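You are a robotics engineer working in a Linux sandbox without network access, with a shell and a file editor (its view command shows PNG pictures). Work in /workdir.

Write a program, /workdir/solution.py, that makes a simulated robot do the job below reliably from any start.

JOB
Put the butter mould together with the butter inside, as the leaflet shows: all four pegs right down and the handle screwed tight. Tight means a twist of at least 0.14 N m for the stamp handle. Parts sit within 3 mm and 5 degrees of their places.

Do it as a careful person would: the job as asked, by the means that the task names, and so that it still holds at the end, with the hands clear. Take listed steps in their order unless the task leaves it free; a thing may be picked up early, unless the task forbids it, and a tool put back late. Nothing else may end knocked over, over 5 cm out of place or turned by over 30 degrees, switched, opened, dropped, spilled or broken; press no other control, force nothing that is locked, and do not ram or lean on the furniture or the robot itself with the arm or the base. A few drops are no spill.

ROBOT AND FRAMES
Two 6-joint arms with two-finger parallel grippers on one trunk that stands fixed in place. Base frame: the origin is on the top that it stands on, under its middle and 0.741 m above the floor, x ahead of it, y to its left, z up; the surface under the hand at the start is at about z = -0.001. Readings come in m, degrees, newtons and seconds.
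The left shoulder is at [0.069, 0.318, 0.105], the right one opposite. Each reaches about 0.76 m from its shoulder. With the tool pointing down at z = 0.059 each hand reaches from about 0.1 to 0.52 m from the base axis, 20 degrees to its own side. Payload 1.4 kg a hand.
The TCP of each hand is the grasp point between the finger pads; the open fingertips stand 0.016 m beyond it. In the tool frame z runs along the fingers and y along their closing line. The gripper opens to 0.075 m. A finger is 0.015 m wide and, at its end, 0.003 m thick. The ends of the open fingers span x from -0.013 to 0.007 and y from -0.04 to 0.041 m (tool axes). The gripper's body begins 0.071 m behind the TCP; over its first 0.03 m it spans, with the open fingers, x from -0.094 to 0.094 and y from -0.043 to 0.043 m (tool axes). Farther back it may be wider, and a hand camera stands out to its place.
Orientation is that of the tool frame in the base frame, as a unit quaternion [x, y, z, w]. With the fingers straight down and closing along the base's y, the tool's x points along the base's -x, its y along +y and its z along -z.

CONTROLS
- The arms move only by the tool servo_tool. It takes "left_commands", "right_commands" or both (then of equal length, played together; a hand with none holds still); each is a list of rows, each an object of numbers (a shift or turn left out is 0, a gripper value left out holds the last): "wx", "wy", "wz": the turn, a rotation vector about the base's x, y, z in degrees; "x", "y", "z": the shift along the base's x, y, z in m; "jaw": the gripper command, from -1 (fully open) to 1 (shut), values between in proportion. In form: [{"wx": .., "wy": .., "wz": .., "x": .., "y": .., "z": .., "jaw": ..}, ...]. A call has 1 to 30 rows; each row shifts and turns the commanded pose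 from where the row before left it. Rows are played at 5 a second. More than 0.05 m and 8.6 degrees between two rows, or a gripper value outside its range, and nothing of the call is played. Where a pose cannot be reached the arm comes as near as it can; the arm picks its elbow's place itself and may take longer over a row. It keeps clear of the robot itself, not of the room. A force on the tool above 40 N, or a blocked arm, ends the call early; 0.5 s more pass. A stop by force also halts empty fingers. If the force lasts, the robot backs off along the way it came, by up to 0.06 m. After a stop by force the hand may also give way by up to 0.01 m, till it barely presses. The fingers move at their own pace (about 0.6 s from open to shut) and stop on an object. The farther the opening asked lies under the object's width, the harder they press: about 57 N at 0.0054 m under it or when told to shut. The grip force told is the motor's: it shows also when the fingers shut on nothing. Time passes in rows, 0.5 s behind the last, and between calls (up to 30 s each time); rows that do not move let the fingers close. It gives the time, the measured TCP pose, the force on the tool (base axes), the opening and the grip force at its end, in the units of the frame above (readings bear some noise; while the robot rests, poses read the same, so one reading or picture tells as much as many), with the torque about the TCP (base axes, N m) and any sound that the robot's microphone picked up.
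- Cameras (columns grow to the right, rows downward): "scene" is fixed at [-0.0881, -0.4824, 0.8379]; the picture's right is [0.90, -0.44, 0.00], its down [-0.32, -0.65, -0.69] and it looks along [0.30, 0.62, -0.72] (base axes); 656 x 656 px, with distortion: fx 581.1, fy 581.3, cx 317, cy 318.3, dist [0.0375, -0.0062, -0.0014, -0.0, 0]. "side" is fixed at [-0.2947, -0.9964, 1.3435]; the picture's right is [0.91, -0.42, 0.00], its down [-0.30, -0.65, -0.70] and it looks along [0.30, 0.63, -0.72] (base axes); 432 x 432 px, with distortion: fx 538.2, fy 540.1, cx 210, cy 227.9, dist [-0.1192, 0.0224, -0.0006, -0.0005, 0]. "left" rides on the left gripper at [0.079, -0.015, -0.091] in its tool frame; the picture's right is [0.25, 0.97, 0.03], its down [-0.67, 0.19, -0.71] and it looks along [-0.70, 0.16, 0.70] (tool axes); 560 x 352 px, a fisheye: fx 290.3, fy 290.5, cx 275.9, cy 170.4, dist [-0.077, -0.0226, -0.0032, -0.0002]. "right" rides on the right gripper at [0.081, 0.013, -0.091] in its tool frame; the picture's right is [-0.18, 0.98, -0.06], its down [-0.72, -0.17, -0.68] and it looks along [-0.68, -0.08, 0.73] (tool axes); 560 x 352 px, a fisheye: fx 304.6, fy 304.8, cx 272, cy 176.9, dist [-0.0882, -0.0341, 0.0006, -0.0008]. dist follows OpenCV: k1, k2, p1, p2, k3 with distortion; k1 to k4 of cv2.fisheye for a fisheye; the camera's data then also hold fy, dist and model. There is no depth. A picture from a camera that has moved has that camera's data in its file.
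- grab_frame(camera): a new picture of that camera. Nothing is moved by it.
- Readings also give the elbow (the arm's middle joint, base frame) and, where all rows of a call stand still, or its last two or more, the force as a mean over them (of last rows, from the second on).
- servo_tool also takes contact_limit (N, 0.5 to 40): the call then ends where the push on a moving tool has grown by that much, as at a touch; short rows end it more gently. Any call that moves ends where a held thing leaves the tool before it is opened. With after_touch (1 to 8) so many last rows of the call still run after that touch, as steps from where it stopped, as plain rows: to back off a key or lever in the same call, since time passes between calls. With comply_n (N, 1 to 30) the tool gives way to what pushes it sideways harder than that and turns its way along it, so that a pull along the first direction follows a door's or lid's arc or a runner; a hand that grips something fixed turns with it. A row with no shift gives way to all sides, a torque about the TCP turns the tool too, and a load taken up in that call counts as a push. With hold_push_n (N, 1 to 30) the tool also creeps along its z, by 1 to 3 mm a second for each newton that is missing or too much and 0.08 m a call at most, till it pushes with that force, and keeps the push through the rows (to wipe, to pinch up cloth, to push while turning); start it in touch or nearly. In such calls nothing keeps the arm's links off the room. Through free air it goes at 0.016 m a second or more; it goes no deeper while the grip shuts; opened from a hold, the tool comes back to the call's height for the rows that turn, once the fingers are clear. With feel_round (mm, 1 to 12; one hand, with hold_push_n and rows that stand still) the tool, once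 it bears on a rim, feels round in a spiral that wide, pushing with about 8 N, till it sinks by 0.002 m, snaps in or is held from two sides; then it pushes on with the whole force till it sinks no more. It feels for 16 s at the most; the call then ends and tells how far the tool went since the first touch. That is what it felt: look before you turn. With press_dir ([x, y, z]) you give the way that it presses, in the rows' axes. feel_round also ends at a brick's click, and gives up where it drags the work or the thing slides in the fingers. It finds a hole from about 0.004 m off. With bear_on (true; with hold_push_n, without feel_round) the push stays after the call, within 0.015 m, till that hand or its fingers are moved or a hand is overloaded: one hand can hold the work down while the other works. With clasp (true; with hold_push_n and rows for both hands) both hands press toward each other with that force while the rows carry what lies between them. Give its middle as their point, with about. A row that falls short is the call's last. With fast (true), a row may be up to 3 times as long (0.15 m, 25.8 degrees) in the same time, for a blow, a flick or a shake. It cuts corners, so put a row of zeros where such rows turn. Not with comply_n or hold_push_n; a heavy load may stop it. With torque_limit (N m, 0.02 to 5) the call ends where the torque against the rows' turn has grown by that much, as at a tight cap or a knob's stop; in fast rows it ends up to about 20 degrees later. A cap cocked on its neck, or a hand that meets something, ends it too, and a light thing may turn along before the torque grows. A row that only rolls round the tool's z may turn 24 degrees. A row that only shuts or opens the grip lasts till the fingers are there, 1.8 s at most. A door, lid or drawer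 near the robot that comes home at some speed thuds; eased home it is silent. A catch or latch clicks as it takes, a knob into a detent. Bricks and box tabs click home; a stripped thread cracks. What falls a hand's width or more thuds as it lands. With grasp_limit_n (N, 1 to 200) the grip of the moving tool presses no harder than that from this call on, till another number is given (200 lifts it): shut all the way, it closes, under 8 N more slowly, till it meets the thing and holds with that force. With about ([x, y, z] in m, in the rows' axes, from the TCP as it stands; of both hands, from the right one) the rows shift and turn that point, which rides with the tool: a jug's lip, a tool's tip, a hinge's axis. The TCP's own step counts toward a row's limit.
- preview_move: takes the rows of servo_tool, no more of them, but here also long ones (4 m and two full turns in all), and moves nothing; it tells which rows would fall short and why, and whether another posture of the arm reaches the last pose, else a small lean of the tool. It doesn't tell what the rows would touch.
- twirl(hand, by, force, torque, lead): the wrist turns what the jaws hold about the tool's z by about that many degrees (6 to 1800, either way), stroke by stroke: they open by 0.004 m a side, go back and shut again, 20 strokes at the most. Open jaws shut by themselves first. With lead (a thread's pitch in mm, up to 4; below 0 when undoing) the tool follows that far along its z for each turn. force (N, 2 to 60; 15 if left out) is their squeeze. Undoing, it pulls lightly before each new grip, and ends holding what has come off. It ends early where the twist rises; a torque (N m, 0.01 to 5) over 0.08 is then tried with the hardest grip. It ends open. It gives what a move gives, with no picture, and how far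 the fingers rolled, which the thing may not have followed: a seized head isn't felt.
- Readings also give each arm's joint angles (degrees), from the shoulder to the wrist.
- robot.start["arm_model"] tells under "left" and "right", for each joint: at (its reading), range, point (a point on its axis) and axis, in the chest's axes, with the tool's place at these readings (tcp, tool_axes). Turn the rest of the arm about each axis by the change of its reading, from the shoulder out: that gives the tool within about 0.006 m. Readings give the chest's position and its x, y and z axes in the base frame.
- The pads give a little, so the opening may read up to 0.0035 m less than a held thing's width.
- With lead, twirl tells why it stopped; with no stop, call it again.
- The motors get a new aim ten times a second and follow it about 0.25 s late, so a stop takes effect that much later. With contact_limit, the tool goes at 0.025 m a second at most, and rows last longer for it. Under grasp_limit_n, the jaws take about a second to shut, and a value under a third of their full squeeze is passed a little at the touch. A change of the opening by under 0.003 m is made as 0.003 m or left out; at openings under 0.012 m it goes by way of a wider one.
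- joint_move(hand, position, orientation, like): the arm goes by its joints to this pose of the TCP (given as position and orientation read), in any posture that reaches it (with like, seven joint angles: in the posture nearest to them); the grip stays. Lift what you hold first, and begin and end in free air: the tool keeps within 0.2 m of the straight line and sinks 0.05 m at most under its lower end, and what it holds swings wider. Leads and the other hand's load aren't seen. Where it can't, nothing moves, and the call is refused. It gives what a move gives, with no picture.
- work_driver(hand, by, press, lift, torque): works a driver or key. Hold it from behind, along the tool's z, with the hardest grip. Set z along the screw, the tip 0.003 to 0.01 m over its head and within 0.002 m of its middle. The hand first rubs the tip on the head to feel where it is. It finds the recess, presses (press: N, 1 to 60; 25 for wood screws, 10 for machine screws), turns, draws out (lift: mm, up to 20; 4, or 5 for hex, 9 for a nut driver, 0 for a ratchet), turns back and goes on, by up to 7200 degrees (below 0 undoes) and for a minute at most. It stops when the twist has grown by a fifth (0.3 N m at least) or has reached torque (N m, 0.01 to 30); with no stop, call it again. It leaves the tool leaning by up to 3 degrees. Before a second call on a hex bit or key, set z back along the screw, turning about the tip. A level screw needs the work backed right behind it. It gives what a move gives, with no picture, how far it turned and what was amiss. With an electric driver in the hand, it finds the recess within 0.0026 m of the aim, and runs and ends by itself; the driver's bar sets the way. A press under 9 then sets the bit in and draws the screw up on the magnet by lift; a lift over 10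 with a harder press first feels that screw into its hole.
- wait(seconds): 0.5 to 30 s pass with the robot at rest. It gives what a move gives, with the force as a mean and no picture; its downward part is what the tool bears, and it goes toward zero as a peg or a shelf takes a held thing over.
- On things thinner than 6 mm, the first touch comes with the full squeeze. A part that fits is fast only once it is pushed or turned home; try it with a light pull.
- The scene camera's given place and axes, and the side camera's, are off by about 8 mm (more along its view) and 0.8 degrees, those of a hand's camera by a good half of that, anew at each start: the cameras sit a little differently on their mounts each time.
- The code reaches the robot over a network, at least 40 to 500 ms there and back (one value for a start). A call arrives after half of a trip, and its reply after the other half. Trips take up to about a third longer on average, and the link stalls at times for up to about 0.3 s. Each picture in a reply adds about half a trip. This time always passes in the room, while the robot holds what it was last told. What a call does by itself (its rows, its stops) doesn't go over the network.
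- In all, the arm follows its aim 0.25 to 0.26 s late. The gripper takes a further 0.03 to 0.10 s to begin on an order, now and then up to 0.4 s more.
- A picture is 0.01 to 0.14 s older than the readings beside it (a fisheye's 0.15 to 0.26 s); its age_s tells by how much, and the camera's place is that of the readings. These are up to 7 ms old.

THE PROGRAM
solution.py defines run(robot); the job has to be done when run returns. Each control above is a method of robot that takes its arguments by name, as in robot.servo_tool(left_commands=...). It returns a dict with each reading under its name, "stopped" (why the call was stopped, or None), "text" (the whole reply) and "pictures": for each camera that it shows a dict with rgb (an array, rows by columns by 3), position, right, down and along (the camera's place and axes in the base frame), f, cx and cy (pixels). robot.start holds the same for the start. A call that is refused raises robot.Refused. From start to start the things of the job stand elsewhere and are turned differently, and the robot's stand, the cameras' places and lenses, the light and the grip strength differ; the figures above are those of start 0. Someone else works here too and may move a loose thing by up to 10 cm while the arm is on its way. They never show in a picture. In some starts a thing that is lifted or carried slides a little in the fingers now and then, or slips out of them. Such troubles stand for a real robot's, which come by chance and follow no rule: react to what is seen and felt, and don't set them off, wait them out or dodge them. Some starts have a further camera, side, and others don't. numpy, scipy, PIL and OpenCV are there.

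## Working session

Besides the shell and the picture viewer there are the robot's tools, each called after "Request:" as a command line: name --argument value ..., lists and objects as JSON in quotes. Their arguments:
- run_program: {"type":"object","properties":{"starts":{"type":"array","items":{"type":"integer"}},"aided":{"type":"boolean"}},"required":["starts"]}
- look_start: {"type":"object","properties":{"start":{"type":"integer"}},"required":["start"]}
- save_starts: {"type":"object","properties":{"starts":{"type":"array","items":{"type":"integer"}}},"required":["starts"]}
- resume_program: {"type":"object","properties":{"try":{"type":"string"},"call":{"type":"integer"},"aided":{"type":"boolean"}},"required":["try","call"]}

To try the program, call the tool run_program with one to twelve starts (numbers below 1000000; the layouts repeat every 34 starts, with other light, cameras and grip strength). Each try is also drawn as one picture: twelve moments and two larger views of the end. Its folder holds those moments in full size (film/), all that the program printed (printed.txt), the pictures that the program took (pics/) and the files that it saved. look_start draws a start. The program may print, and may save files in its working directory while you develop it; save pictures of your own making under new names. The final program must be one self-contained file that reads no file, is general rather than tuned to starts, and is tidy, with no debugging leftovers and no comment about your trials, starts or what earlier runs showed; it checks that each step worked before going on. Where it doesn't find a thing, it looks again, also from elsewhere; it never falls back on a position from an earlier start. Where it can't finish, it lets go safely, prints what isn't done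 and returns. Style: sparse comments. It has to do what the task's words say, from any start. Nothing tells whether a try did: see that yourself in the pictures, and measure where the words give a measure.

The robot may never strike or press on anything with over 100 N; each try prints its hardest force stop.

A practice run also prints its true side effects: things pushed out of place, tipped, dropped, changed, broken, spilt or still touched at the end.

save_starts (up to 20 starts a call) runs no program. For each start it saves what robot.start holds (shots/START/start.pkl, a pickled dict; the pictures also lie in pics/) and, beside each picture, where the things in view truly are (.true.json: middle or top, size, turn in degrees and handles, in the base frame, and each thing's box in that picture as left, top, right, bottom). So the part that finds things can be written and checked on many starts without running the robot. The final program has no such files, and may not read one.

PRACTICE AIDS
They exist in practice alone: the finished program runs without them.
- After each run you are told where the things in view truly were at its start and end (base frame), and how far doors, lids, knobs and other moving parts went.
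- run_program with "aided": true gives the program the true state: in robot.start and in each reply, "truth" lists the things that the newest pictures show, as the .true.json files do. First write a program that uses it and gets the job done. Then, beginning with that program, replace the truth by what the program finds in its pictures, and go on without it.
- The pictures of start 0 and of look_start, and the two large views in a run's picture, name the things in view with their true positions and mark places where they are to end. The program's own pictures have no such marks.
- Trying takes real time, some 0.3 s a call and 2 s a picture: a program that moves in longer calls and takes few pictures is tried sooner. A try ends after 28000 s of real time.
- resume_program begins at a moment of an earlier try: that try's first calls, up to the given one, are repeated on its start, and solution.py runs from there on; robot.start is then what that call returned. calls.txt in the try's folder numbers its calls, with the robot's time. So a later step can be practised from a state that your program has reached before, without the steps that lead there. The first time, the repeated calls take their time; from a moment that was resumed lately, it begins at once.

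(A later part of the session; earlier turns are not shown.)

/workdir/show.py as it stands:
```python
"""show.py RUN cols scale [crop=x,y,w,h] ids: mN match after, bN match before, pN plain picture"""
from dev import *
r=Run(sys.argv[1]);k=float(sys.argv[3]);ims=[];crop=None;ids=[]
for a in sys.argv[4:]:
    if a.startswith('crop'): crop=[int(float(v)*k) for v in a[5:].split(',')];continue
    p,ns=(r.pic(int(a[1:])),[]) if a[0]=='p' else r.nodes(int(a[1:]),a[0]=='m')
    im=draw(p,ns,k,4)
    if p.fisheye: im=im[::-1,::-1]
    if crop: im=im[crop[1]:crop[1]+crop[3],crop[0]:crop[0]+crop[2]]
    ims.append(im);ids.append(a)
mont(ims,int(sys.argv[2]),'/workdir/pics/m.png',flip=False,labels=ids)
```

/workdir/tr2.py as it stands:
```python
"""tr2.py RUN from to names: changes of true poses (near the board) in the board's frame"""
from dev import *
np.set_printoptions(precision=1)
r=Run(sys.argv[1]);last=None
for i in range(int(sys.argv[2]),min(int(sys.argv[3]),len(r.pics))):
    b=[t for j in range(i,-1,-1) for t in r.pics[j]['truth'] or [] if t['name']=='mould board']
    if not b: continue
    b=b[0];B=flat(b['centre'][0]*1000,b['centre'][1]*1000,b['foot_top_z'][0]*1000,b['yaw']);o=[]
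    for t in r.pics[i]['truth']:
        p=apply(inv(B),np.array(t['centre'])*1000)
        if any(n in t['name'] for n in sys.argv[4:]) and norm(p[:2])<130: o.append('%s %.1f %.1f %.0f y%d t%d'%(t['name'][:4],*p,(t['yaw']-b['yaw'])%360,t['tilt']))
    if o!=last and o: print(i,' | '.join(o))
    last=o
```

Request:
run_program --starts '[2,5,9,12,23,27]' --aided true

```text
start 2: the program ran to its end; ended at 1411 s after 646 calls; force stops 0; side effects: none; picture: runs/014_start2/film.png
truly, at the start (base frame, m): mould board middle [0.274, 0.203, 0.01], turned 173.0 degrees; long side middle [0.216, 0.497, 0.037], turned 50.0 degrees; long side middle [0.255, 0.463, 0.037], turned 50.0 degrees; end piece middle [0.137, 0.564, 0.037], turned 50.0 degrees; end piece middle [0.176, 0.53, 0.037], turned 50.0 degrees; peg middle [0.191, 0.004, 0.035], turned 152.0 degrees; peg middle [0.161, -0.03, 0.035], turned 64.0 degrees; peg middle [0.13, -0.065, 0.035], turned -2.0 degrees; peg middle [0.1, -0.099, 0.035], turned -95.0 degrees; butter block middle [0.35, -0.026, 0.025], turned -83.0 degrees; butter stamp middle [0.471, -0.031, 0.011], turned -166.0 degrees; stamp handle middle [0.42, 0.389, 0.011], turned 151.0 degrees; butter tile middle [0.351, -0.037, -0.001], turned -86.0 degrees; leaflet middle [0.705, 0.269, 0.128], turned -96.0 degrees; slotted holder middle [0.196, 0.514, 0.006], turned -130.0 degrees; peg holder middle [0.146, -0.048, 0.013], turned -131.0 degrees
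truly, at the end (base frame, m): mould board middle [0.274, 0.203, 0.01], turned 173.0 degrees; long side middle [0.268, 0.167, 0.047], turned -7.0 degrees; long side middle [0.277, 0.239, 0.047], turned -7.0 degrees; end piece middle [0.21, 0.21, 0.048], turned -97.0 degrees; end piece middle [0.335, 0.196, 0.048], turned -97.0 degrees; peg middle [0.344, 0.157, 0.063], turned 128.0 degrees; peg middle [0.201, 0.248, 0.064], turned 128.0 degrees; peg middle [0.192, 0.175, 0.064], turned 68.0 degrees; peg middle [0.352, 0.23, 0.063], turned -25.0 degrees; butter block middle [0.275, 0.205, 0.047], turned -7.0 degrees; butter stamp middle [0.268, 0.202, 0.085], turned -7.0 degrees; stamp handle middle [0.268, 0.202, 0.111], turned 128.0 degrees; slotted holder middle [0.196, 0.514, 0.006], turned -130.0 degrees; apple cider bottle middle [0.315, -0.782, 0.07], turned -91.0 degrees; cherry cider bottle middle [0.244, -0.882, 0.07], turned -91.0 degrees

start 5: the program ran to its end; ended at 484 s after 175 calls; force stops 0; side effects: none; picture: runs/014_start5/film.png
truly, at the start (base frame, m): mould board middle [0.22, -0.23, 0.01], turned 86.0 degrees; long side middle [0.358, 0.042, 0.037], turned 102.0 degrees; long side middle [0.433, 0.065, 0.037], turned 101.0 degrees; end piece middle [0.279, 0.035, 0.037], turned 101.0 degrees; end piece middle [0.33, 0.045, 0.037], turned 101.0 degrees; peg middle [0.188, -0.466, 0.035], turned -159.0 degrees; peg middle [0.156, -0.499, 0.035], turned -51.0 degrees; peg middle [0.125, -0.533, 0.035], turned -47.0 degrees; peg middle [0.093, -0.566, 0.035], turned -11.0 degrees; butter block middle [0.442, -0.499, 0.021], turned -59.0 degrees; butter stamp middle [0.437, -0.307, 0.011], turned 171.0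 degrees; stamp handle middle [0.468, -0.154, 0.011], turned -140.0 degrees; leaflet middle [0.652, -0.296, 0.128], turned -96.0 degrees; butter tile middle [0.355, -0.52, -0.001], turned -95.0 degrees; slotted holder middle [0.356, 0.05, 0.006], turned -79.0 degrees; peg holder middle [0.14, -0.516, 0.013], turned -134.0 degrees
truly, at the end (base frame, m): mould board middle [0.22, -0.23, 0.01], turned 86.0 degrees; long side middle [0.358, 0.042, 0.037], turned 102.0 degrees; long side middle [0.433, 0.065, 0.037], turned 101.0 degrees; end piece middle [0.279, 0.035, 0.037], turned 101.0 degrees; end piece middle [0.33, 0.045, 0.037], turned 101.0 degrees; peg middle [0.188, -0.466, 0.035], turned -159.0 degrees; peg middle [0.156, -0.499, 0.035], turned -51.0 degrees; peg middle [0.125, -0.533, 0.035], turned -47.0 degrees; peg middle [0.093, -0.566, 0.035], turned -11.0 degrees; butter block middle [0.442, -0.499, 0.021], turned -59.0 degrees; butter stamp middle [0.437, -0.307, 0.011], turned 171.0 degrees; stamp handle middle [0.468, -0.154, 0.011], turned -140.0 degrees; peg holder middle [0.14, -0.516, 0.013], turned -134.0 degrees; butter tile middle [0.355, -0.52, -0.001], turned -95.0 degrees; slotted holder middle [0.356, 0.05, 0.006], turned -79.0 degrees
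CRASH e 1639, in work
    self.fill(seat)
    ~~~~~~~~~^^^^^^
  File "solution.py", line 1543, in fill
    self.seek(lost.thing)
    ~~~~~~~~~^^^^^^^^^^^^
  File "solution.py", line 1135, in seek
    raise Trouble(f"the {root.kind} is not to be found")
<run_path>.Trouble: the long side is not to be found

start 9: the program ran to its end; ended at 1793 s after 1033 calls; force stops 0; side effects: none; picture: runs/014_start9/film.png
truly, at the start (base frame, m): mould board middle [0.237, 0.043, 0.012], turned 94.0 degrees; long side middle [0.289, 0.319, 0.039], turned 66.0 degrees; long side middle [0.336, 0.297, 0.039], turned 66.0 degrees; end piece middle [0.194, 0.361, 0.039], turned 66.0 degrees; end piece middle [0.241, 0.34, 0.039], turned 66.0 degrees; peg middle [0.167, -0.152, 0.037], turned 55.0 degrees; peg middle [0.172, -0.197, 0.037], turned 19.0 degrees; peg middle [0.178, -0.243, 0.037], turned 48.0 degrees; peg middle [0.183, -0.289, 0.037], turned -94.0 degrees; butter block middle [0.437, 0.104, 0.019], turned 116.0 degrees; butter stamp middle [0.455, -0.173, 0.019], turned -164.0 degrees; stamp handle middle [0.499, 0.19, 0.013], turned -102.0 degrees; butter tile middle [0.415, -0.25, 0.001], turned 106.0 degrees; slotted holder middle [0.265, 0.329, 0.008], turned -114.0 degrees; peg holder middle [0.175, -0.22, 0.015], turned -83.0 degrees; lid middle [0.702, 0.446, 0.123], turned -28.0 degrees
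truly, at the end (base frame, m): mould board middle [0.238, 0.044, 0.012], turned 94.0 degrees; long side middle [0.201, 0.045, 0.049], turned -86.0 degrees; long side middle [0.274, 0.05, 0.049], turned -86.0 degrees; end piece middle [0.241, -0.016, 0.049], turned 4.0 degrees; end piece middle [0.233, 0.11, 0.049], turned 4.0 degrees; peg middle [0.279, -0.026, 0.065], turned 110.0 degrees; peg middle [0.267, 0.126, 0.065], turned 20.0 degrees; peg middle [0.206, -0.031, 0.065], turned 77.0 degrees; peg middle [0.196, 0.121, 0.065], turned 15.0 degrees; butter block middle [0.237, 0.046, 0.049], turned 95.0 degrees; butter stamp middle [0.045, 0.12, 0.013], turned -49.0 degrees; stamp handle middle [0.244, 0.061, 0.097], turned 48.0 degrees; slotted holder middle [0.265, 0.329, 0.008], turned -114.0 degrees; butter tile middle [0.415, -0.25, 0.001], turned 106.0 degrees; apple cider bottle middle [0.407, -0.966, 0.072], turned -86.0 degrees
CRASH line 1639, in work
    self.fill(seat)
    ~~~~~~~~~^^^^^^
  File "solution.py", line 1543, in fill
    self.seek(lost.thing)
    ~~~~~~~~~^^^^^^^^^^^^
  File "solution.py", line 1135, in seek
    raise Trouble(f"the {root.kind} is not to be found")
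<run_path>.Trouble: the handle is not to be found

start 12: the program ran to its end; ended at 1207 s after 554 calls; force stops 0; side effects: none; picture: runs/014_start12/film.png
truly, at the start (base frame, m): mould board middle [0.343, 0.218, 0.013], turned -37.0 degrees; long side middle [0.514, 0.454, 0.04], turned 51.0 degrees; long side middle [0.554, 0.421, 0.04], turned -130.0 degrees; end piece middle [0.433, 0.52, 0.04], turned 51.0 degrees; end piece middle [0.473, 0.487, 0.04], turned 51.0 degrees; peg middle [0.19, 0.176, 0.038], turned -167.0 degrees; peg middle [0.148, 0.158, 0.038], turned 14.0 degrees; peg middle [0.105, 0.14, 0.038], turned -54.0 degrees; peg middle [0.063, 0.122, 0.038], turned 170.0 degrees; butter block middle [0.234, -0.1, 0.028], turned -158.0 degrees; butter stamp middle [0.486, 0.07, 0.014], turned -103.0 degrees; stamp handle middle [0.563, 0.283, 0.014], turned -130.0 degrees; butter tile middle [0.246, -0.047, 0.002], turned -81.0 degrees; leaflet middle [0.582, -0.124, 0.131], turned -130.0 degrees; slotted holder middle [0.494, 0.471, 0.009], turned -129.0 degrees
truly, at the end (base frame, m): mould board middle [0.343, 0.217, 0.013], turned -37.0 degrees; long side middle [0.365, 0.247, 0.05], turned -37.0 degrees; long side middle [0.321, 0.189, 0.05], turned 143.0 degrees; end piece middle [0.393, 0.18, 0.05], turned 53.0 degrees; end piece middle [0.294, 0.255, 0.05], turned 53.0 degrees; peg middle [0.426, 0.201, 0.066], turned -170.0 degrees; peg middle [0.261, 0.235, 0.066], turned 14.0 degrees; peg middle [0.382, 0.143, 0.066], turned -22.0 degrees; peg middle [0.305, 0.293, 0.066], turned -161.0 degrees; butter block middle [0.343, 0.217, 0.05], turned 145.0 degrees; butter stamp middle [0.344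, 0.216, 0.088], turned 143.0 degrees; stamp handle middle [0.344, 0.216, 0.114], turned 65.0 degrees; slotted holder middle [0.493, 0.471, 0.009], turned -129.0 degrees

start 23: the program ran to its end; ended at 1206 s after 561 calls; force stops 0; side effects: none; picture: runs/014_start23/film.png
truly, at the start (base frame, m): mould board middle [0.299, 0.183, 0.006], turned -86.0 degrees; long side middle [0.268, 0.472, 0.033], turned 83.0 degrees; long side middle [0.32, 0.465, 0.033], turned 83.0 degrees; end piece middle [0.165, 0.485, 0.033], turned 83.0 degrees; end piece middle [0.217, 0.478, 0.033], turned 83.0 degrees; peg middle [0.245, -0.002, 0.031], turned -95.0 degrees; peg middle [0.235, -0.046, 0.031], turned 178.0 degrees; peg middle [0.224, -0.091, 0.031], turned 78.0 degrees; peg middle [0.214, -0.136, 0.031], turned 148.0 degrees; butter block middle [0.13, 0.068, 0.013], turned 108.0 degrees; butter stamp middle [0.454, 0.024, 0.007], turned -102.0 degrees; stamp handle middle [0.533, 0.214, 0.007], turned -45.0 degrees; butter tile middle [0.386, -0.117, -0.005], turned -110.0 degrees; slotted holder middle [0.243, 0.475, 0.002], turned -97.0 degrees; peg holder middle [0.229, -0.069, 0.009], turned -103.0 degrees; leaflet middle [0.702, 0.155, 0.124], turned -99.0 degrees
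truly, at the end (base frame, m): mould board middle [0.299, 0.182, 0.006], turned -86.0 degrees; long side middle [0.263, 0.18, 0.043], turned -86.0 degrees; long side middle [0.336, 0.184, 0.043], turned -86.0 degrees; end piece middle [0.303, 0.12, 0.043], turned 3.0 degrees; end piece middle [0.295, 0.244, 0.043], turned 4.0 degrees; peg middle [0.268, 0.104, 0.059], turned 9.0 degrees; peg middle [0.258, 0.256, 0.059], turned 165.0 degrees; peg middle [0.331, 0.26, 0.059], turned 65.0 degrees; peg middle [0.341, 0.108, 0.059], turned -72.0 degrees; butter block middle [0.301, 0.181, 0.043], turned 93.0 degrees; butter stamp middle [0.299, 0.179, 0.081], turned 93.0 degrees; stamp handle middle [0.299, 0.179, 0.107], turned -162.0 degrees; slotted holder middle [0.243, 0.475, 0.002], turned -97.0 degrees; apple cider bottle middle [0.261, -0.842, 0.066], turned -94.0 degrees

start 27: the program ran to its end; ended at 1479 s after 722 calls; force stops 0; side effects: bm butter broken; picture: runs/014_start27/film.png
truly, at the start (base frame, m): mould board middle [0.283, -0.109, 0.006], turned -121.0 degrees; long side middle [0.353, 0.175, 0.033], turned 62.0 degrees; long side middle [0.399, 0.15, 0.033], turned 62.0 degrees; end piece middle [0.262, 0.225, 0.033], turned 62.0 degrees; end piece middle [0.308, 0.2, 0.033], turned -117.0 degrees; peg middle [0.171, -0.328, 0.031], turned 117.0 degrees; peg middle [0.189, -0.37, 0.031], turned 70.0 degrees; peg middle [0.207, -0.413, 0.031], turned -139.0 degrees; peg middle [0.224, -0.455, 0.031], turned 170.0 degrees; butter block middle [0.506, -0.437, 0.013], turned 100.0 degrees; butter stamp middle [0.466, -0.203, 0.007], turned 90.0 degrees; stamp handle middle [0.484, -0.042, 0.007], turned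 -2.0 degrees; slotted holder middle [0.331, 0.187, 0.002], turned -118.0 degrees; peg holder middle [0.198, -0.392, 0.009], turned -67.0 degrees; butter tile middle [0.394, -0.347, -0.005], turned -63.0 degrees; stoneware jar middle [0.731, 0.374, 0.052], turned -124.0 degrees
truly, at the end (base frame, m): mould board middle [0.284, -0.109, 0.006], turned -121.0 degrees; long side middle [0.252, -0.09, 0.043], turned 59.0 degrees; long side middle [0.315, -0.128, 0.043], turned 59.0 degrees; end piece middle [0.316, -0.055, 0.043], turned 149.0 degrees; end piece middle [0.252, -0.162, 0.043], turned -31.0 degrees; peg middle [0.275, -0.193, 0.059], turned -146.0 degrees; peg middle [0.354, -0.063, 0.059], turned -166.0 degrees; peg middle [0.292, -0.025, 0.059], turned -44.0 degrees; peg middle [0.213, -0.156, 0.059], turned -64.0 degrees; butter block middle [0.287, -0.11, 0.043], turned 60.0 degrees; butter stamp middle [0.284, -0.11, 0.081], turned 60.0 degrees; stamp handle middle [0.284, -0.11, 0.107], turned 131.0 degrees; peg holder middle [0.198, -0.392, 0.009], turned -67.0 degrees; butter tile middle [0.394, -0.347, -0.005], turned -63.0 degrees
```

```bash
cd /workdir; for s in 2 12 23 27; do grep -E "VERDICT|END" runs/014_start$s/dev.txt | cut -c1-250; done; grep -vE "  push|look|tune" runs/014_start2/dev.txt | cut -c1-170
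```

```text
[646 1411s p136 m335] VERDICT side 1.6/0, side 1.5/0, piece 3.6/2, piece 1.2/1, peg 0.7/0, peg 2.7/1, peg 2.8/2, peg 1.5/0, block 2.2/0, stamp 6.1/0, handle 6.1/0
[646 1411s p136 m335] END cpu 84
[554 1207s p128 m253] VERDICT side 0.7/0, side 1.3/0, piece 1.3/0, piece 1.3/0, peg 0.6/0, peg 1.9/0, peg 1.1/0, peg 1.2/0, block 0.0/2, stamp 1.4/0, handle 1.4/0
[554 1207s p128 m253] END cpu 81
[561 1205s p128 m333] VERDICT side 0.8/0, side 0.7/0, piece 1.2/1, piece 1.2/0, peg 0.3/0, peg 1.4/0, peg 0.7/0, peg 1.2/0, block 2.2/1, stamp 3.0/1, handle 3.0/0
[561 1205s p128 m333] END cpu 95
[722 1479s p170 m426] VERDICT side 0.6/0, side 0.5/0, piece 1.8/0, piece 0.9/0, peg 1.5/0, peg 0.4/0, peg 0.6/0, peg 1.3/0, block 3.2/1, stamp 1.0/1, handle 1.0/0
[722 1479s p170 m426] END cpu 98
[34 70s p9 m11] find leaflet True 1.74 [696.7 267.2 136.9] None 
[34 70s p9 m23] find jar True 1.80 [687.4 583.4  68.5] None 
[34 70s p9 m35] find board True 1.94 [276.9 203.3  18.1] left err [-2.9 -0.3 -3.1]
[36 92s p10 m38] find board True 1.66 [288.9 188.7  18.1] right err [-14.9  14.3  -3.1]
[79 236s p26 m66] find leaflet True 1.72 [699.3 267.  136.9] None 
[79 236s p26 m70] find jar True 1.83 [690.7 584.2  68.5] None 
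[79 236s p26 m82] find rack True 1.61 [209.2 524.6  11.3] None err [-13.2 -10.6  -0.3]
[82 258s p27 m85] find rack True 1.49 [195.7 513.7  11.3] left err [ 0.3  0.3 -0.3]
[82 258s p27 m97] find peg holder True 1.67 [153.2 -34.7  18.3] None 
[85 271s p28 m100] find peg holder True 1.59 [146.3 -48.   18.4] right err [-0.3  0.  -0.4]
[85 271s p28 m112] find tile True 1.30 [350.4 -39.2   4.5] right err [ 0.6  2.2 -0.5]
[87 278s p29 m115] find tile False 1.35 [350.4 -39.2   4.5] None err [ 0.6  2.2 -0.5]
[87 278s p29 m127] find butter True 1.77 [353.1 -15.3  22.3] None err [ -3.1 -10.7   7.7]
[89 285s p30 m130] find butter True 1.74 [351.3 -26.7  29.9] right err [-1.3  0.7  0.1]
[89 285s p30 m142] find stamp True 1.81 [473.2 -20.8  15.1] None err [ -2.2 -10.2   0.9]
[91 292s p31 m145] find stamp True 1.86 [471.9 -32.4  17.4] right err [-0.9  1.4 -1.4]
[91 292s p31 m157] find handle True 1.76 [421.2 388.7  15.9] left err [-1.2  0.3  0.1]
[94 307s p32 m163] find handle True 1.76 [420.2 389.   16.7] left err [-0.2 -0.  -0.7]
[94 307s p32 m163] CHECKPOINT long side
[94 307s p32 m163] PLAN long side left tilt -0 cost 0.9 direct
[96 312s p33 m164] part 0.82/98 c0.79 err [ 0.8 -1.1 -0.2]
[98 315s p34 m165] part 0.80/105 c0.75 err [ 0.8 -1.1 -0.2]
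[105 327s p34 m165] gripped 13.4 55.9 [ 0.1  0.5 -0.1 -0.   0.1 -0.2]
[106 330s p34 m165] CHECKPOINT held
[113 344s p36 m167] settled [ 0.5 -1.7 14.9 -0.8  0.5 -0.2] true [  0.4 -36.2  71. ] t0 err [-0.4  1.8  4.1]
[115 346s p37 m168] settled [ 0.5  0.1 14.6 -0.3  0.7 -0.1] true [  0.5 -37.2  67. ] t1 err [-0.3 -0.8  0.4]
[117 348s p38 m169] pecked [-0.1  0.3  6.4  0.1  0.1  0.1] [3.3, -0.9, 0.4] true [ -0.5 -37.3  58. ] t0 err [-0.4 -0.9 -0.4]
[118 351s p38 m169] pushed [-0.2  0.2  0.4  0.2  0.3  0.2]
[123 358s p39 m170] RESULT long side True 0.81 [-0.5  0.8  0.7  0.   0.1  0.2] true [ -0.6 -36.3  52. ] t0 err [-0.1 -0.5 -0.7]
[123 358s p39 m170] CHECKPOINT long side
[123 358s p39 m170] PLAN long side left tilt -0 cost 0.8 direct
[125 363s p40 m171] part 0.93/129 c0.81 err [-0.3 -1.1  0. ]
[127 365s p41 m172] part 0.91/133 c0.80 err [-0.5 -1.   0.1]
[131 373s p41 m172] gripped 13.4 55.9 [ 0.3  1.1 -0.4 -0.5 -0.3 -0.1]
[132 376s p41 m172] CHECKPOINT held
[137 386s p43 m174] settled [-0.1 -0.8 14.2 -0.7  0.3 -0.2] true [-0.7 38.2 69. ] t1 err [-0.7  2.   2.8]
[143 395s p44 m175] settled [ 0.4  0.  14.1 -0.4  0.1 -0.1] true [-0.4 36.2 65. ] t0 err [-0.8 -0.7 -1.1]
[145 396s p45 m176] pecked [-1.  -0.8  4.9  0.5  0.4  0.1] [-0.1, 1.7, 1.3] true [-1.4 36.1 56. ] t1 err [-0.7  0.5 -0.9]
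[146 399s p45 m176] pushed [-0.7 -1.1  1.5 -0.   0.2 -0.1]
[151 406s p46 m177] RESULT long side True 0.72 [-0.8 -0.4  0.7  0.6 -0.2  0.1] true [-1.4 36.1 52. ] t0 err [-0.5  0.1 -0.7]
[151 406s p46 m177] CHECKPOINT end piece
[151 406s p46 m177] PLAN end piece left tilt -0 cost 0.6 direct
[153 411s p47 m178] part 0.82/93 c0.34 err [ 0.7 -1.9 -0.2]
[155 414s p48 m179] part 0.89/99 c0.32 err [ 1.3 -2.2 -0.2]
[163 428s p48 m179] gripped 11.5 56.7 [-0.6  1.5 -0.3  0.3 -0.5  0.1]
[164 431s p48 m179] CHECKPOINT held
[170 446s p50 m181] settled [-35.1  -0.9   0.1  -0.3  -0.5   0.3] true [-102.9    1.5   53. ] t1 err [-6.6  2.2  0.8]
[177 456s p51 m182] settled [-37.9  -0.3   0.2   0.1  -0.1  -0.2] true [-96.7   0.2  53. ] t1 err [2.2 0.6 0.7]
[179 458s p52 m183] pecked [-33.    0.3  -0.3   0.1   1.5  -0.7] [-4.6, 1.8, 0.4] true [-92.8   0.7  53. ] t1 err [0.4 0.5 1.2]
[181 462s p52 m183] settled [-39.6   0.3  -0.2   0.5   0.5  -0.1] true [-92.8   0.7  53. ] t1 err [7.6 0.7 1.1]
[184 466s p53 m184] settled [-36.6  -1.5  -0.3  -0.1   0.1   0.1] true [-99.8   0.8  53. ] t0 err [-2.3  2.3  1.2]
[187 469s p54 m185] pecked [-24.8  -2.    0.2  -0.3  -1.1   0.3] [1.2, -0.9, 0.9] true [-86.5  -1.5  53. ] t1 err [-0.   0.3  0.7]
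[193 480s p54 m185] pushed [ 1.3  0.3  1.3 -0.2 -0.7  0.1]
[198 488s p55 m186] RESULT end piece True 0.76 [-0.1 -0.1  0.4  0.1  0.2  0. ] true [-60.4  -0.4  52. ] t0 err [ 0.6 -0.2 -0.5]
[198 488s p55 m186] CHECKPOINT end piece
[198 488s p55 m186] PLAN end piece left tilt -0 cost 1.0 direct
[200 494s p56 m187] part 0.84/93 c0.31 err [ 0.3 -2.2 -0.1]
[202 497s p57 m188] part 0.88/101 c0.29 err [ 0.6 -2.  -0.1]
[205 503s p57 m188] gripped 11.5 56.1 [ 0.1  0.1 -0.9  0.1 -0.1 -0.2]
[206 506s p57 m188] CHECKPOINT held
[207 510s p57 m188] SAYS servo_tool ['stopped in row 12 (left hand): the held thing left the tool; the commanded pose is now the measured one'] stopped in row 12 (left ha
[207 510s p57 m188] LOST end piece
[210 516s p58 m200] find end piece False 1.25 [292.1 461.8  96.8] None err [-28.1  21.2 -42.8]
[212 519s p59 m212] find end piece True 1.29 [275.6 491.7  37.7] left err [-11.6  -8.7  16.3]
[214 523s p60 m224] find end piece True 1.35 [262.5 486.   54.8] left err [ 1.5 -3.  -0.8]
[214 523s p60 m224] CHECKPOINT end piece
[214 523s p60 m224] PLAN end piece left tilt -0 cost 1.0 direct
[216 527s p61 m225] part 0.87/122 c0.40 err [ 0.7 -1.6 -1.5]
[218 529s p62 m226] part 0.86/129 c0.38 err [ 0.7 -1.5 -1.4]
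[221 536s p62 m226] gripped 11.5 55.7 [ 0.3  0.2 -0.2 -0.1  0.   0.1]
[222 539s p62 m226] CHECKPOINT held
[227 551s p64 m228] settled [35.7 -0.   1.  -0.4  1.1  0.1] true [103.3   3.6  56. ] t0 err [6.  3.4 2.9]
[228 551s p65 m229] settled [36.1 -0.1  0.8 -0.4  1.   0.2] true [97.6  0.9 53. ] t1 err [-0.   0.8  0.1]
[230 554s p66 m230] pecked [27.4  0.5  0.7  0.2 -0.1 -0.2] [4.1, -0.9, 0.6] true [88.6  0.8 53. ] t0 err [0.2 0.4 0.2]
[234 562s p66 m230] pushed [-0.9 -0.2  1.  -0.2  0.1 -0.1]
[239 570s p67 m231] RESULT end piece True 0.78 [ 0.5 -0.2  0.8 -0.1 -0.3  0.2] true [61.4  0.5 52. ] t0 err [ 0.1  0.7 -0.9]
[239 570s p67 m231] CHECKPOINT peg
[239 570s p67 m231] PLAN peg left tilt 10 cost 0.7 direct
[241 575s p68 m232] part 0.89/31 c0.77 err [-0.2  2.8 -0. ]
[243 577s p69 m233] part 0.90/35 c0.81 err [-0.1  2.6 -0. ]
[247 585s p69 m233] gripped 12.6 56.3 [ 0.2  0.2  0.4 -0.1  0.5 -0.1]
[248 589s p69 m233] CHECKPOINT held
[253 598s p71 m235] settled [ 1.5 -1.  33.8 -0.5 -0.7  1.8] true [-74.1 -36.3 104. ] t2 err [-0.   0.4  2.2]
[258 606s p72 m236] settled [ 1.2 -0.8 33.7 -0.9 -1.7  0.1] true [-75.  -37.4 102. ] t1 err [-0.  -1.1  0.3]
[260 607s p73 m255] slide? 0.51 -> 0.54 [-3.1 -0.1 -0.2 -0.2  4.9  0.1]
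[260 607s p73 m255] pecked [-1.4 -0.8 28.7  0.4  4.3 -0.3] [-2.6, 1.6, 5.6] true [-78.  -37.8  97. ] t4 err [-1.8 -0.2  0.4]
[264 615s p73 m255] settled [ 2.1  0.5 31.8  0.3  1.   3.9] true [-78.  -37.8  97. ] t4 err [-3.3 -1.6 -2.7]
[267 618s p74 m256] settled [ 2.1 -0.5 33.  -0.5 -0.9  7.7] true [-75.2 -35.4  99. ] t1 err [-2.1  0.6 -2. ]
[269 620s p75 m275] slide? 0.50 -> 0.63 [-4.5 -0.3  0.1 -0.3  8.  -0. ]
[269 620s p75 m275] pecked [ 0.   0.7 22.7  2.1  2.   7.6] [-1.4, 0.2, -0.3] true [-74.  -37.3  90. ] t3 err [-0.1 -1.1 -0.6]
[272 627s p75 m275] pushed [-0.3 -0.3  0.3 -0.3 -0.3 -0.1]
[277 634s p76 m276] RESULT peg True 0.84 [ 0.8  0.7  0.3  0.3 -0.7  0. ] true [-75.1 -36.4  68. ] t0 err [-0.6 -0.9 -0.3]
[277 634s p76 m276] CHECKPOINT peg
[277 634s p76 m276] PLAN peg left tilt 10 cost 0.6 direct
[279 639s p77 m277] part 0.89/32 c0.66 err [ 0.6  3.4 -0. ]
[281 641s p78 m278] part 0.90/36 c0.75 err [ 1.   3.4 -0. ]
[289 655s p78 m278] gripped 12.6 56.4 [-0.1  0.9 -1.  -0.7  0.3  0.2]
[290 659s p78 m278] CHECKPOINT held
[296 671s p80 m280] settled [ 1.3 -0.4 33.4 -0.1 -1.3 -1.3] true [-74.8  35.1 106. ] t0 err [-0.1 -1.5  4.6]
[305 684s p81 m281] settled [ 1.7 -0.3 33.8 -0.1 -2.2 -1.6] true [-76.  36. 101.] t0 err [-1.1 -0.8 -0.8]
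[307 686s p82 m282] pecked [ 1.3 -0.2 23.3  0.7  1.6 -1.6] [-2.2, 1.5, -0.3] true [-75.   36.1  91. ] t3 err [-1.8 -0.3 -0.3]
[310 692s p82 m282] pushed [ 1.7 -0.6 -0.1  0.  -0.3 -0.3]
[315 700s p83 m283] RESULT peg True 0.73 [ 1.4 -0.5  0.3 -0.2 -0.7  0. ] true [-76.  36.  68.] t0 err [-1.6 -0.6 -0.3]
[315 700s p83 m283] CHECKPOINT peg
[315 700s p83 m283] PLAN peg left tilt -0 cost 2.6 direct
[317 704s p84 m284] part 0.88/29 c0.65 err [ 0.3  1.3 -0.1]
[319 706s p85 m285] part 0.89/32 c0.71 err [ 0.3  1.4 -0. ]
[322 712s p85 m285] gripped 12.6 55.9 [ 0.6 -0.4 -0.7 -0.   0.3  0.2]
[323 716s p85 m285] CHECKPOINT held
[330 729s p87 m287] settled [ 0.4 -0.4 31.5  0.2  0.6  0. ] true [ 77.1 -36.9 105. ] t1 err [0.1 0.  5.5]
[333 733s p88 m288] settled [ 0.5  0.1 32.2 -0.9  0.4 -6.2] true [ 77.1 -36.9 100. ] t2 err [-0.1 -0.7 -0.2]
[335 734s p89 m289] pecked [ 0.5  0.  22.  -0.1  2.1 -6.4] [-3.5, 1.8, -1.1] true [ 77.1 -36.9  90. ] t4 err [-0.6 -0.7  0. ]
[338 741s p89 m289] pushed [ 2.5  0.   1.6 -0.1 -1.   0.1]
[343 749s p90 m290] RESULT peg True 0.83 [ 0.4 -0.1  0.2 -0.2  0.2  0. ] true [ 76. -36.  68.] t0 err [-0.3  0.3 -0.2]
[343 749s p90 m290] CHECKPOINT peg
[343 749s p90 m290] PLAN peg left tilt 10 cost 2.5 direct
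[345 754s p91 m291] part 0.89/32 c0.71 err [ 0.7  3.4 -0. ]
[347 756s p92 m292] part 0.90/37 c0.75 err [ 1.6  3.4 -0. ]
[354 768s p92 m292] gripped 12.6 55.6 [ 1.3 -0.6  1.2 -0.3 -0.5  0.3]
[355 772s p92 m292] CHECKPOINT held
[362 786s p94 m294] settled [ 1.   0.1 33.   0.1  0.1  0.4] true [ 76.1  36.5 104. ] t1 err [-1.2  0.4  3. ]
[371 799s p95 m295] settled [ 1.2  0.  33.  -0.3  0.2 -5.2] true [ 76.1  36.5 101. ] t1 err [-1.7  0.5  0. ]
[373 801s p96 m296] pecked [ 0.9  0.1 23.3  0.   1.6 -5.1] [-3.0, 0.5, -1.5] true [76.2 35.6 92. ] t3 err [-1.8 -0.1  0.7]
[376 807s p96 m296] pushed [ 1.2  0.2 -0.2  0.2 -0.3 -0.3]
[381 815s p97 m297] RESULT peg True 0.83 [ 0.1 -0.5  0.2  0.1  0.1  0. ] true [75.2 35.4 68. ] t0 err [-0.9 -0.1 -0.2]
[381 815s p97 m297] CHECKPOINT butter
[381 815s p97 m297] PLAN butter left tilt 10 cost 1.2 direct
[383 819s p98 m298] part 0.86/114 c0.79 err [ 0.5  2.1 -4.3]
[385 822s p99 m299] part 0.94/121 c0.83 err [ 0.6  2.4 -3.8]
[393 837s p99 m299] gripped 49.8 6.4 [-1.7  0.4 -0.5 -1.5 -0.3 -0.3]
[394 839s p99 m299] CHECKPOINT held
[400 851s p101 m301] settled [ 0.5  1.4 57.2  1.3  1.6  0.5] true [  2.9   1.4 113. ] t2 err [1.7 0.5 3.8]
[409 864s p102 m302] settled [-0.3 -1.1 58.1  0.6  2.3  0.1] true [  1.7   2.2 108. ] t2 err [ 1.1  3.5 -2.1]
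[411 866s p103 m303] pecked [ 2.4  2.7 49.2 -0.1 -1.1 -0.2] [2.6, -2.7, -0.5] true [  2.5   4.3 101. ] t2 err [ 0.6  1.6 -0.2]
[417 877s p104 m304] RESULT butter True 0.89 [ 0.5  2.3 -0.3 -0.6  0.3  0.3] true [ 0.7  2.1 52. ] t0 err [ 0.1 -0.4  0.3]
[417 877s p104 m304] CHECKPOINT stamp
[417 877s p104 m304] PLAN stamp left tilt -10 cost 1.5 direct
[419 882s p105 m305] part 0.83/120 c0.40 err [ 0.2  1.3 -2.8]
[422 890s p106 m306] part 0.94/131 c0.32 err [ 0.1  1.4 -2.9]
[430 907s p106 m306] gripped 10.4 56.3 [-0.3 -0.1  1.3  0.1 -0.2 -0. ]
[431 913s p106 m306] CHECKPOINT held
[438 930s p108 m308] settled [-0.7 -0.3 14.2  0.   1.4 -0.1] true [  0.7   2.1 109. ] t0 err [1.1 2.4 4.7]
[446 942s p109 m309] settled [-0.4  0.1 13.5  1.   1.2  0.1] true [ -0.1   1.  104. ] t1 err [-0.   1.2  0.4]
[448 944s p110 m310] pecked [ 0.5  2.   5.9  0.3 -0.2  0.3] [1.4, -3.4, 0.7] true [ 0.6  3.1 95. ] t0 err [ 0.2  1.2 -1. ]
[449 946s p110 m310] pushed [1.1 0.1 0.8 0.1 0.2 0.3]
[454 954s p111 m311] RESULT stamp True 0.90 [ 0.7 -0.3  0.2 -0.5 -0.3  0.2] true [ 0.9  1.1 90. ] t0 err [ 0.2  1.3 -0.4]
[454 954s p111 m311] CHECKPOINT handle
[454 954s p111 m311] PLAN handle left tilt 75 cost 4.4 direct
[456 962s p112 m312] part 0.90/63 c0.93 err [ 0.3  0.2 -3.1]
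[458 964s p113 m313] part 0.93/67 c0.93 err [ 0.7  0.1 -3.2]
[465 976s p113 m313] gripped 31.9 56.0 [-0.6  0.   1.  -0.2  0.   0.4]
[466 979s p113 m313] CHECKPOINT held
[473 994s p115 m315] settled [ 0.2  0.9  9.5 -0.2 -0.5 -0.7] true [  3.8   1.5 139. ] t1 err [ 2.8 -0.4  3.7]
[482 1007s p116 m316] settled [-0.9 -0.2 11.6 -0.4 -1.9 -0.1] true [  2.9   1.4 136. ] t0 err [ 3.2  1.  -1.6]
[484 1008s p117 m317] pecked [ 1.2 -2.4  0.8 -1.   1.6 -2.4] [-1.4, 0.0, -1.5] true [  3.    0.4 127. ] t3 err [ 1.1 -0.   0.3]
[485 1012s p117 m317] pushed [ 1.   0.6  3.3 -0.2 -1.1 -0. ]
[487 1015s p117 m317] pushed [ 0.8  0.   2.   0.1 -0.7  0.1]
[492 1023s p118 m318] RESULT handle True 0.82 [-0.1  0.  -0.8  0.   0.   0. ] true [  0.9   1.1 126. ] t0 err [0.5 0.3 1. ]
[492 1023s p118 m318] CHECKPOINT screw
[503 1054s p120 m320] stroke True 0.05 28.0 [ 0.5  2.1 74.1] err [ 0.   0.4 -1.3]
[512 1079s p121 m321] stroke True 0.09 27.0 [-1.2  0.9 74.2] err [-0.2  1.  -1.4]
[522 1107s p122 m322] stroke True 0.06 26.2 [-0.5  0.6 74.2] err [ 0.   0.2 -1.5]
[531 1132s p123 m323] stroke True 0.02 25.2 [-1.5  1.1 74.1] err [ 0.6  1.  -1.4]
[542 1161s p124 m324] stroke True 0.04 24.2 [-1.5  0.9 74.2] err [ 0.3  0.4 -1.6]
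[552 1189s p125 m325] stroke True 0.08 23.6 [-1.5  1.1 74.1] err [ 0.9  0.7 -1.9]
[561 1214s p126 m326] stroke True 0.04 22.4 [-1.8  0.9 74.1] err [-0.3  0.5 -1.7]
[572 1243s p127 m327] stroke True 0.08 21.5 [-2.   0.9 74.1] err [ 0.1  1.1 -1.8]
[583 1272s p128 m328] stroke True 0.11 20.6 [-2.3  0.8 74.1] err [ 0.2  0.9 -0.9]
[592 1299s p129 m329] stroke True 0.07 19.6 [-2.8  0.8 74.1] err [ 0.2  0.7 -0.9]
[603 1328s p130 m330] stroke True 0.02 18.6 [-2.5  0.7 74.2] err [ 0.9  1.2 -1. ]
[614 1357s p131 m331] stroke False 0.25 17.5 [ 2.5  3.5 74.1] err [ 0.5  0.5 -0.8]
[624 1378s p132 m332] tighten 0.03
[625 1379s p132 m332] tighten 0.11
[626 1380s p132 m332] tighten 0.18
[627 1382s p132 m332] tighten 0.21
[628 1384s p132 m332] tighten 0.46
[630 1385s p133 m333] straighten [ 1.7  2.1  0.   0.   0.  -1.6]
[635 1392s p134 m334] straighten [ 1.8  1.1  0.   0.   0.  -0.4]
[640 1399s p135 m335] straighten [ 0.8  0.4  0.   0.   0.  -0.8]
[646 1411s p136 m335] VERDICT side 1.6/0, side 1.5/0, piece 3.6/2, piece 1.2/1, peg 0.7/0, peg 2.7/1, peg 2.8/2, peg 1.5/0, block 2.2/0, stamp 6.1/0, handle 6.1/0
[646 1411s p136 m335] END cpu 84
```

```bash
cd /workdir && python3 tr2.py 014_start2 128 140 stamp end; python3 tr2.py 014_start23 120 140 stamp end;  python3 tr2.py 014_start12 121 140 stamp end; tail -22 runs/014_start2/dev.txt | cut -c1-200; python3 show.py 014_start2 2 1.5 m132 m133 m134 m135
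```

```text
128 end  62.5 -0.4 52 y90 t0 | end  -62.5 0.4 52 y90 t0 | butt 2.0 0.2 90 y178 t0 | stam 2.0 0.2 119 y138 t0
129 end  62.5 -0.4 53 y90 t1 | end  -62.5 0.4 52 y90 t0 | butt 3.0 0.4 90 y177 t0 | stam 3.0 0.4 118 y294 t0
130 end  62.4 0.6 53 y90 t1 | end  -62.5 0.4 52 y90 t0 | butt 2.0 0.2 90 y177 t0 | stam 2.0 0.2 117 y91 t0
131 end  61.6 -1.5 53 y90 t0 | end  -62.3 -1.6 53 y90 t0 | butt -3.5 -4.5 90 y180 t0 | stam -3.5 -4.5 116 y315 t0
132 end  61.5 -0.5 52 y90 t0 | end  -62.4 -0.6 52 y90 t0 | butt 0.1 -1.0 90 y178 t0 | stam 0.1 -1.0 116 y313 t0
133 end  63.5 -0.3 53 y89 t3 | end  -62.4 -0.6 52 y90 t0 | butt 4.1 -0.5 92 y178 t1 | stam 4.1 -0.5 118 y313 t1
134 end  63.4 0.7 53 y90 t3 | end  -62.4 -0.6 52 y90 t0 | butt 4.8 1.6 94 y180 t2 | stam 4.8 1.6 119 y315 t2
135 end  64.4 0.9 53 y90 t3 | end  -61.4 -0.5 53 y90 t1 | butt 5.7 2.7 93 y180 t2 | stam 4.7 2.6 119 y315 t2
136 end  64.4 0.9 53 y90 t2 | end  -61.4 -0.5 53 y90 t1 | butt 5.8 1.7 90 y180 t0 | stam 5.8 1.7 116 y315 t0
120 end  62.2 0.7 52 y90 t0 | end  -62.1 1.3 52 y90 t0 | butt 1.1 0.9 90 y177 t0 | stam 1.1 0.9 121 y3 t0
121 end  61.2 0.7 52 y90 t1 | end  -62.1 1.3 52 y90 t0 | butt 2.1 0.9 90 y179 t0 | stam 2.1 0.9 120 y164 t0
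122 end  62.2 0.7 53 y90 t1 | end  -62.1 1.3 52 y90 t0 | butt 2.1 0.9 90 y177 t0 | stam 2.1 0.9 120 y323 t0
123 end  62.2 0.7 53 y90 t1 | end  -62.1 1.3 52 y90 t0 | butt 2.1 0.9 90 y178 t0 | stam 2.1 0.9 119 y121 t0
124 end  62.2 0.7 53 y90 t1 | end  -62.1 1.3 52 y90 t0 | butt 2.1 0.9 90 y178 t0 | stam 2.1 0.9 118 y281 t0
125 end  62.1 -0.3 53 y90 t1 | end  -62.1 0.3 52 y90 t0 | butt 3.1 0.8 90 y178 t0 | stam 3.1 0.8 117 y80 t0
126 end  62.1 -0.3 53 y89 t2 | end  -62.1 0.3 52 y90 t0 | butt 3.0 -0.2 90 y178 t0 | stam 3.0 -0.2 116 y286 t0
127 end  62.1 -0.3 52 y89 t1 | end  -62.1 0.3 52 y90 t0 | butt 3.0 -0.2 94 y179 t0 | stam 2.9 -1.2 119 y284 t0
128 end  62.1 -0.3 52 y89 t0 | end  -62.1 0.3 52 y90 t0 | butt 3.0 -0.2 90 y179 t0 | stam 3.0 -0.2 116 y284 t0
121 end  61.4 -0.1 52 y90 t0 | end  -61.4 0.1 52 y90 t0 | butt 1.4 -0.2 90 y177 t0 | stam 1.4 -0.2 118 y279 t0
122 end  61.4 -0.1 52 y90 t0 | end  -62.0 0.9 52 y90 t0 | butt 0.8 0.6 90 y178 t0 | stam 0.8 0.6 117 y81 t0
123 end  62.2 0.5 52 y90 t0 | end  -62.0 0.9 52 y90 t0 | butt 0.8 0.6 90 y177 t0 | stam 0.8 0.6 116 y238 t0
124 end  62.2 0.5 52 y90 t0 | end  -62.0 0.9 52 y90 t0 | butt -1.4 0.2 90 y177 t0 | stam -1.4 0.2 116 y100 t0
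125 end  62.2 0.5 52 y90 t0 | end  -62.0 0.9 52 y90 t0 | butt 0.2 1.4 91 y179 t1 | stam 0.2 1.4 116 y101 t1
126 end  62.2 0.5 52 y90 t0 | end  -62.0 0.9 52 y90 t0 | butt 0.0 0.0 91 y180 t1 | stam 0.0 0.0 117 y103 t1
127 end  62.2 0.5 52 y90 t0 | end  -62.0 0.9 52 y90 t0 | butt 2.2 0.4 91 y180 t1 | stam 2.2 0.4 117 y103 t1
128 end  62.2 0.5 52 y90 t0 | end  -62.0 0.9 52 y90 t0 | butt 1.4 -0.2 90 y180 t0 | stam 1.4 -0.2 116 y102 t0
[576 1254s p128 m328] look 0.92 slack [-0.  -0.   0.  -0.1  0.1  0. ] | board 0.97/139 c0.70 [ 0.1  0.3  0.  -0.   0.   0.2]
[583 1272s p128 m328] stroke True 0.11 20.6 [-2.3  0.8 74.1] err [ 0.2  0.9 -0.9]
[587 1282s p129 m329] look 0.91 slack [ 0.   0.   0.   0.1 -0.1 -0. ] | board 0.94/138 c0.70 [-0.6 -0.  -0.   0.  -0.  -0. ]
[592 1299s p129 m329] stroke True 0.07 19.6 [-2.8  0.8 74.1] err [ 0.2  0.7 -0.9]
[596 1309s p130 m330] look 0.92 slack [ 0.  -0.  -0.2 -0.   0.1  0. ] | board 0.94/138 c0.69 [ 0.2 -0.4  0.  -0.   0.  -0.1]
[603 1328s p130 m330] stroke True 0.02 18.6 [-2.5  0.7 74.2] err [ 0.9  1.2 -1. ]
[607 1338s p131 m331] look 0.91 slack [-0.2 -0.  -0.5 -0.1  0.7  0. ] | board 0.90/140 c0.67 [ 0.8  2.6  0.  -0.   0.   0.4]
[614 1357s p131 m331] stroke False 0.25 17.5 [ 2.5  3.5 74.1] err [ 0.5  0.5 -0.8]
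[618 1367s p132 m332] look 0.92 slack [ 0.1  0.   0.3 -0.1 -0.3 -0. ] | board 0.89/138 c0.67 [-0.5 -1.7 -0.   0.   0.  -0.2]
[624 1378s p132 m332] tighten 0.03
[625 1379s p132 m332] tighten 0.11
[626 1380s p132 m332] tighten 0.18
[627 1382s p132 m332] tighten 0.21
[628 1384s p132 m332] tighten 0.46
[630 1385s p133 m333] look 0.80 slack [ 0.3  0.7 -0.2 -0.1 -0.2  0. ] | board 0.96/142 c0.71 [-0.7 -0.2  0.   0.  -0.  -0. ]
[630 1385s p133 m333] straighten [ 1.7  2.1  0.   0.   0.  -1.6]
[635 1392s p134 m334] look 0.79 slack [ 0.2  0.1  0.6  0.1 -0.1  0. ] | board 0.92/145 c0.74 [-0.1 -0.2 -0.   0.  -0.  -0. ]
[635 1392s p134 m334] straighten [ 1.8  1.1  0.   0.   0.  -0.4]
[640 1399s p135 m335] look 0.79 slack [ 0.4  0.1 -0.4  0.1 -0.2  0. ] | board 0.93/144 c0.72 [-0.1 -0.4  0.   0.  -0.  -0. ]
[640 1399s p135 m335] straighten [ 0.8  0.4  0.   0.   0.  -0.8]
[646 1411s p136 m335] VERDICT side 1.6/0, side 1.5/0, piece 3.6/2, piece 1.2/1, peg 0.7/0, peg 2.7/1, peg 2.8/2, peg 1.5/0, block 2.2/0, stamp 6.1/0, handle 6.1/0
[646 1411s p136 m335] END cpu 84
```

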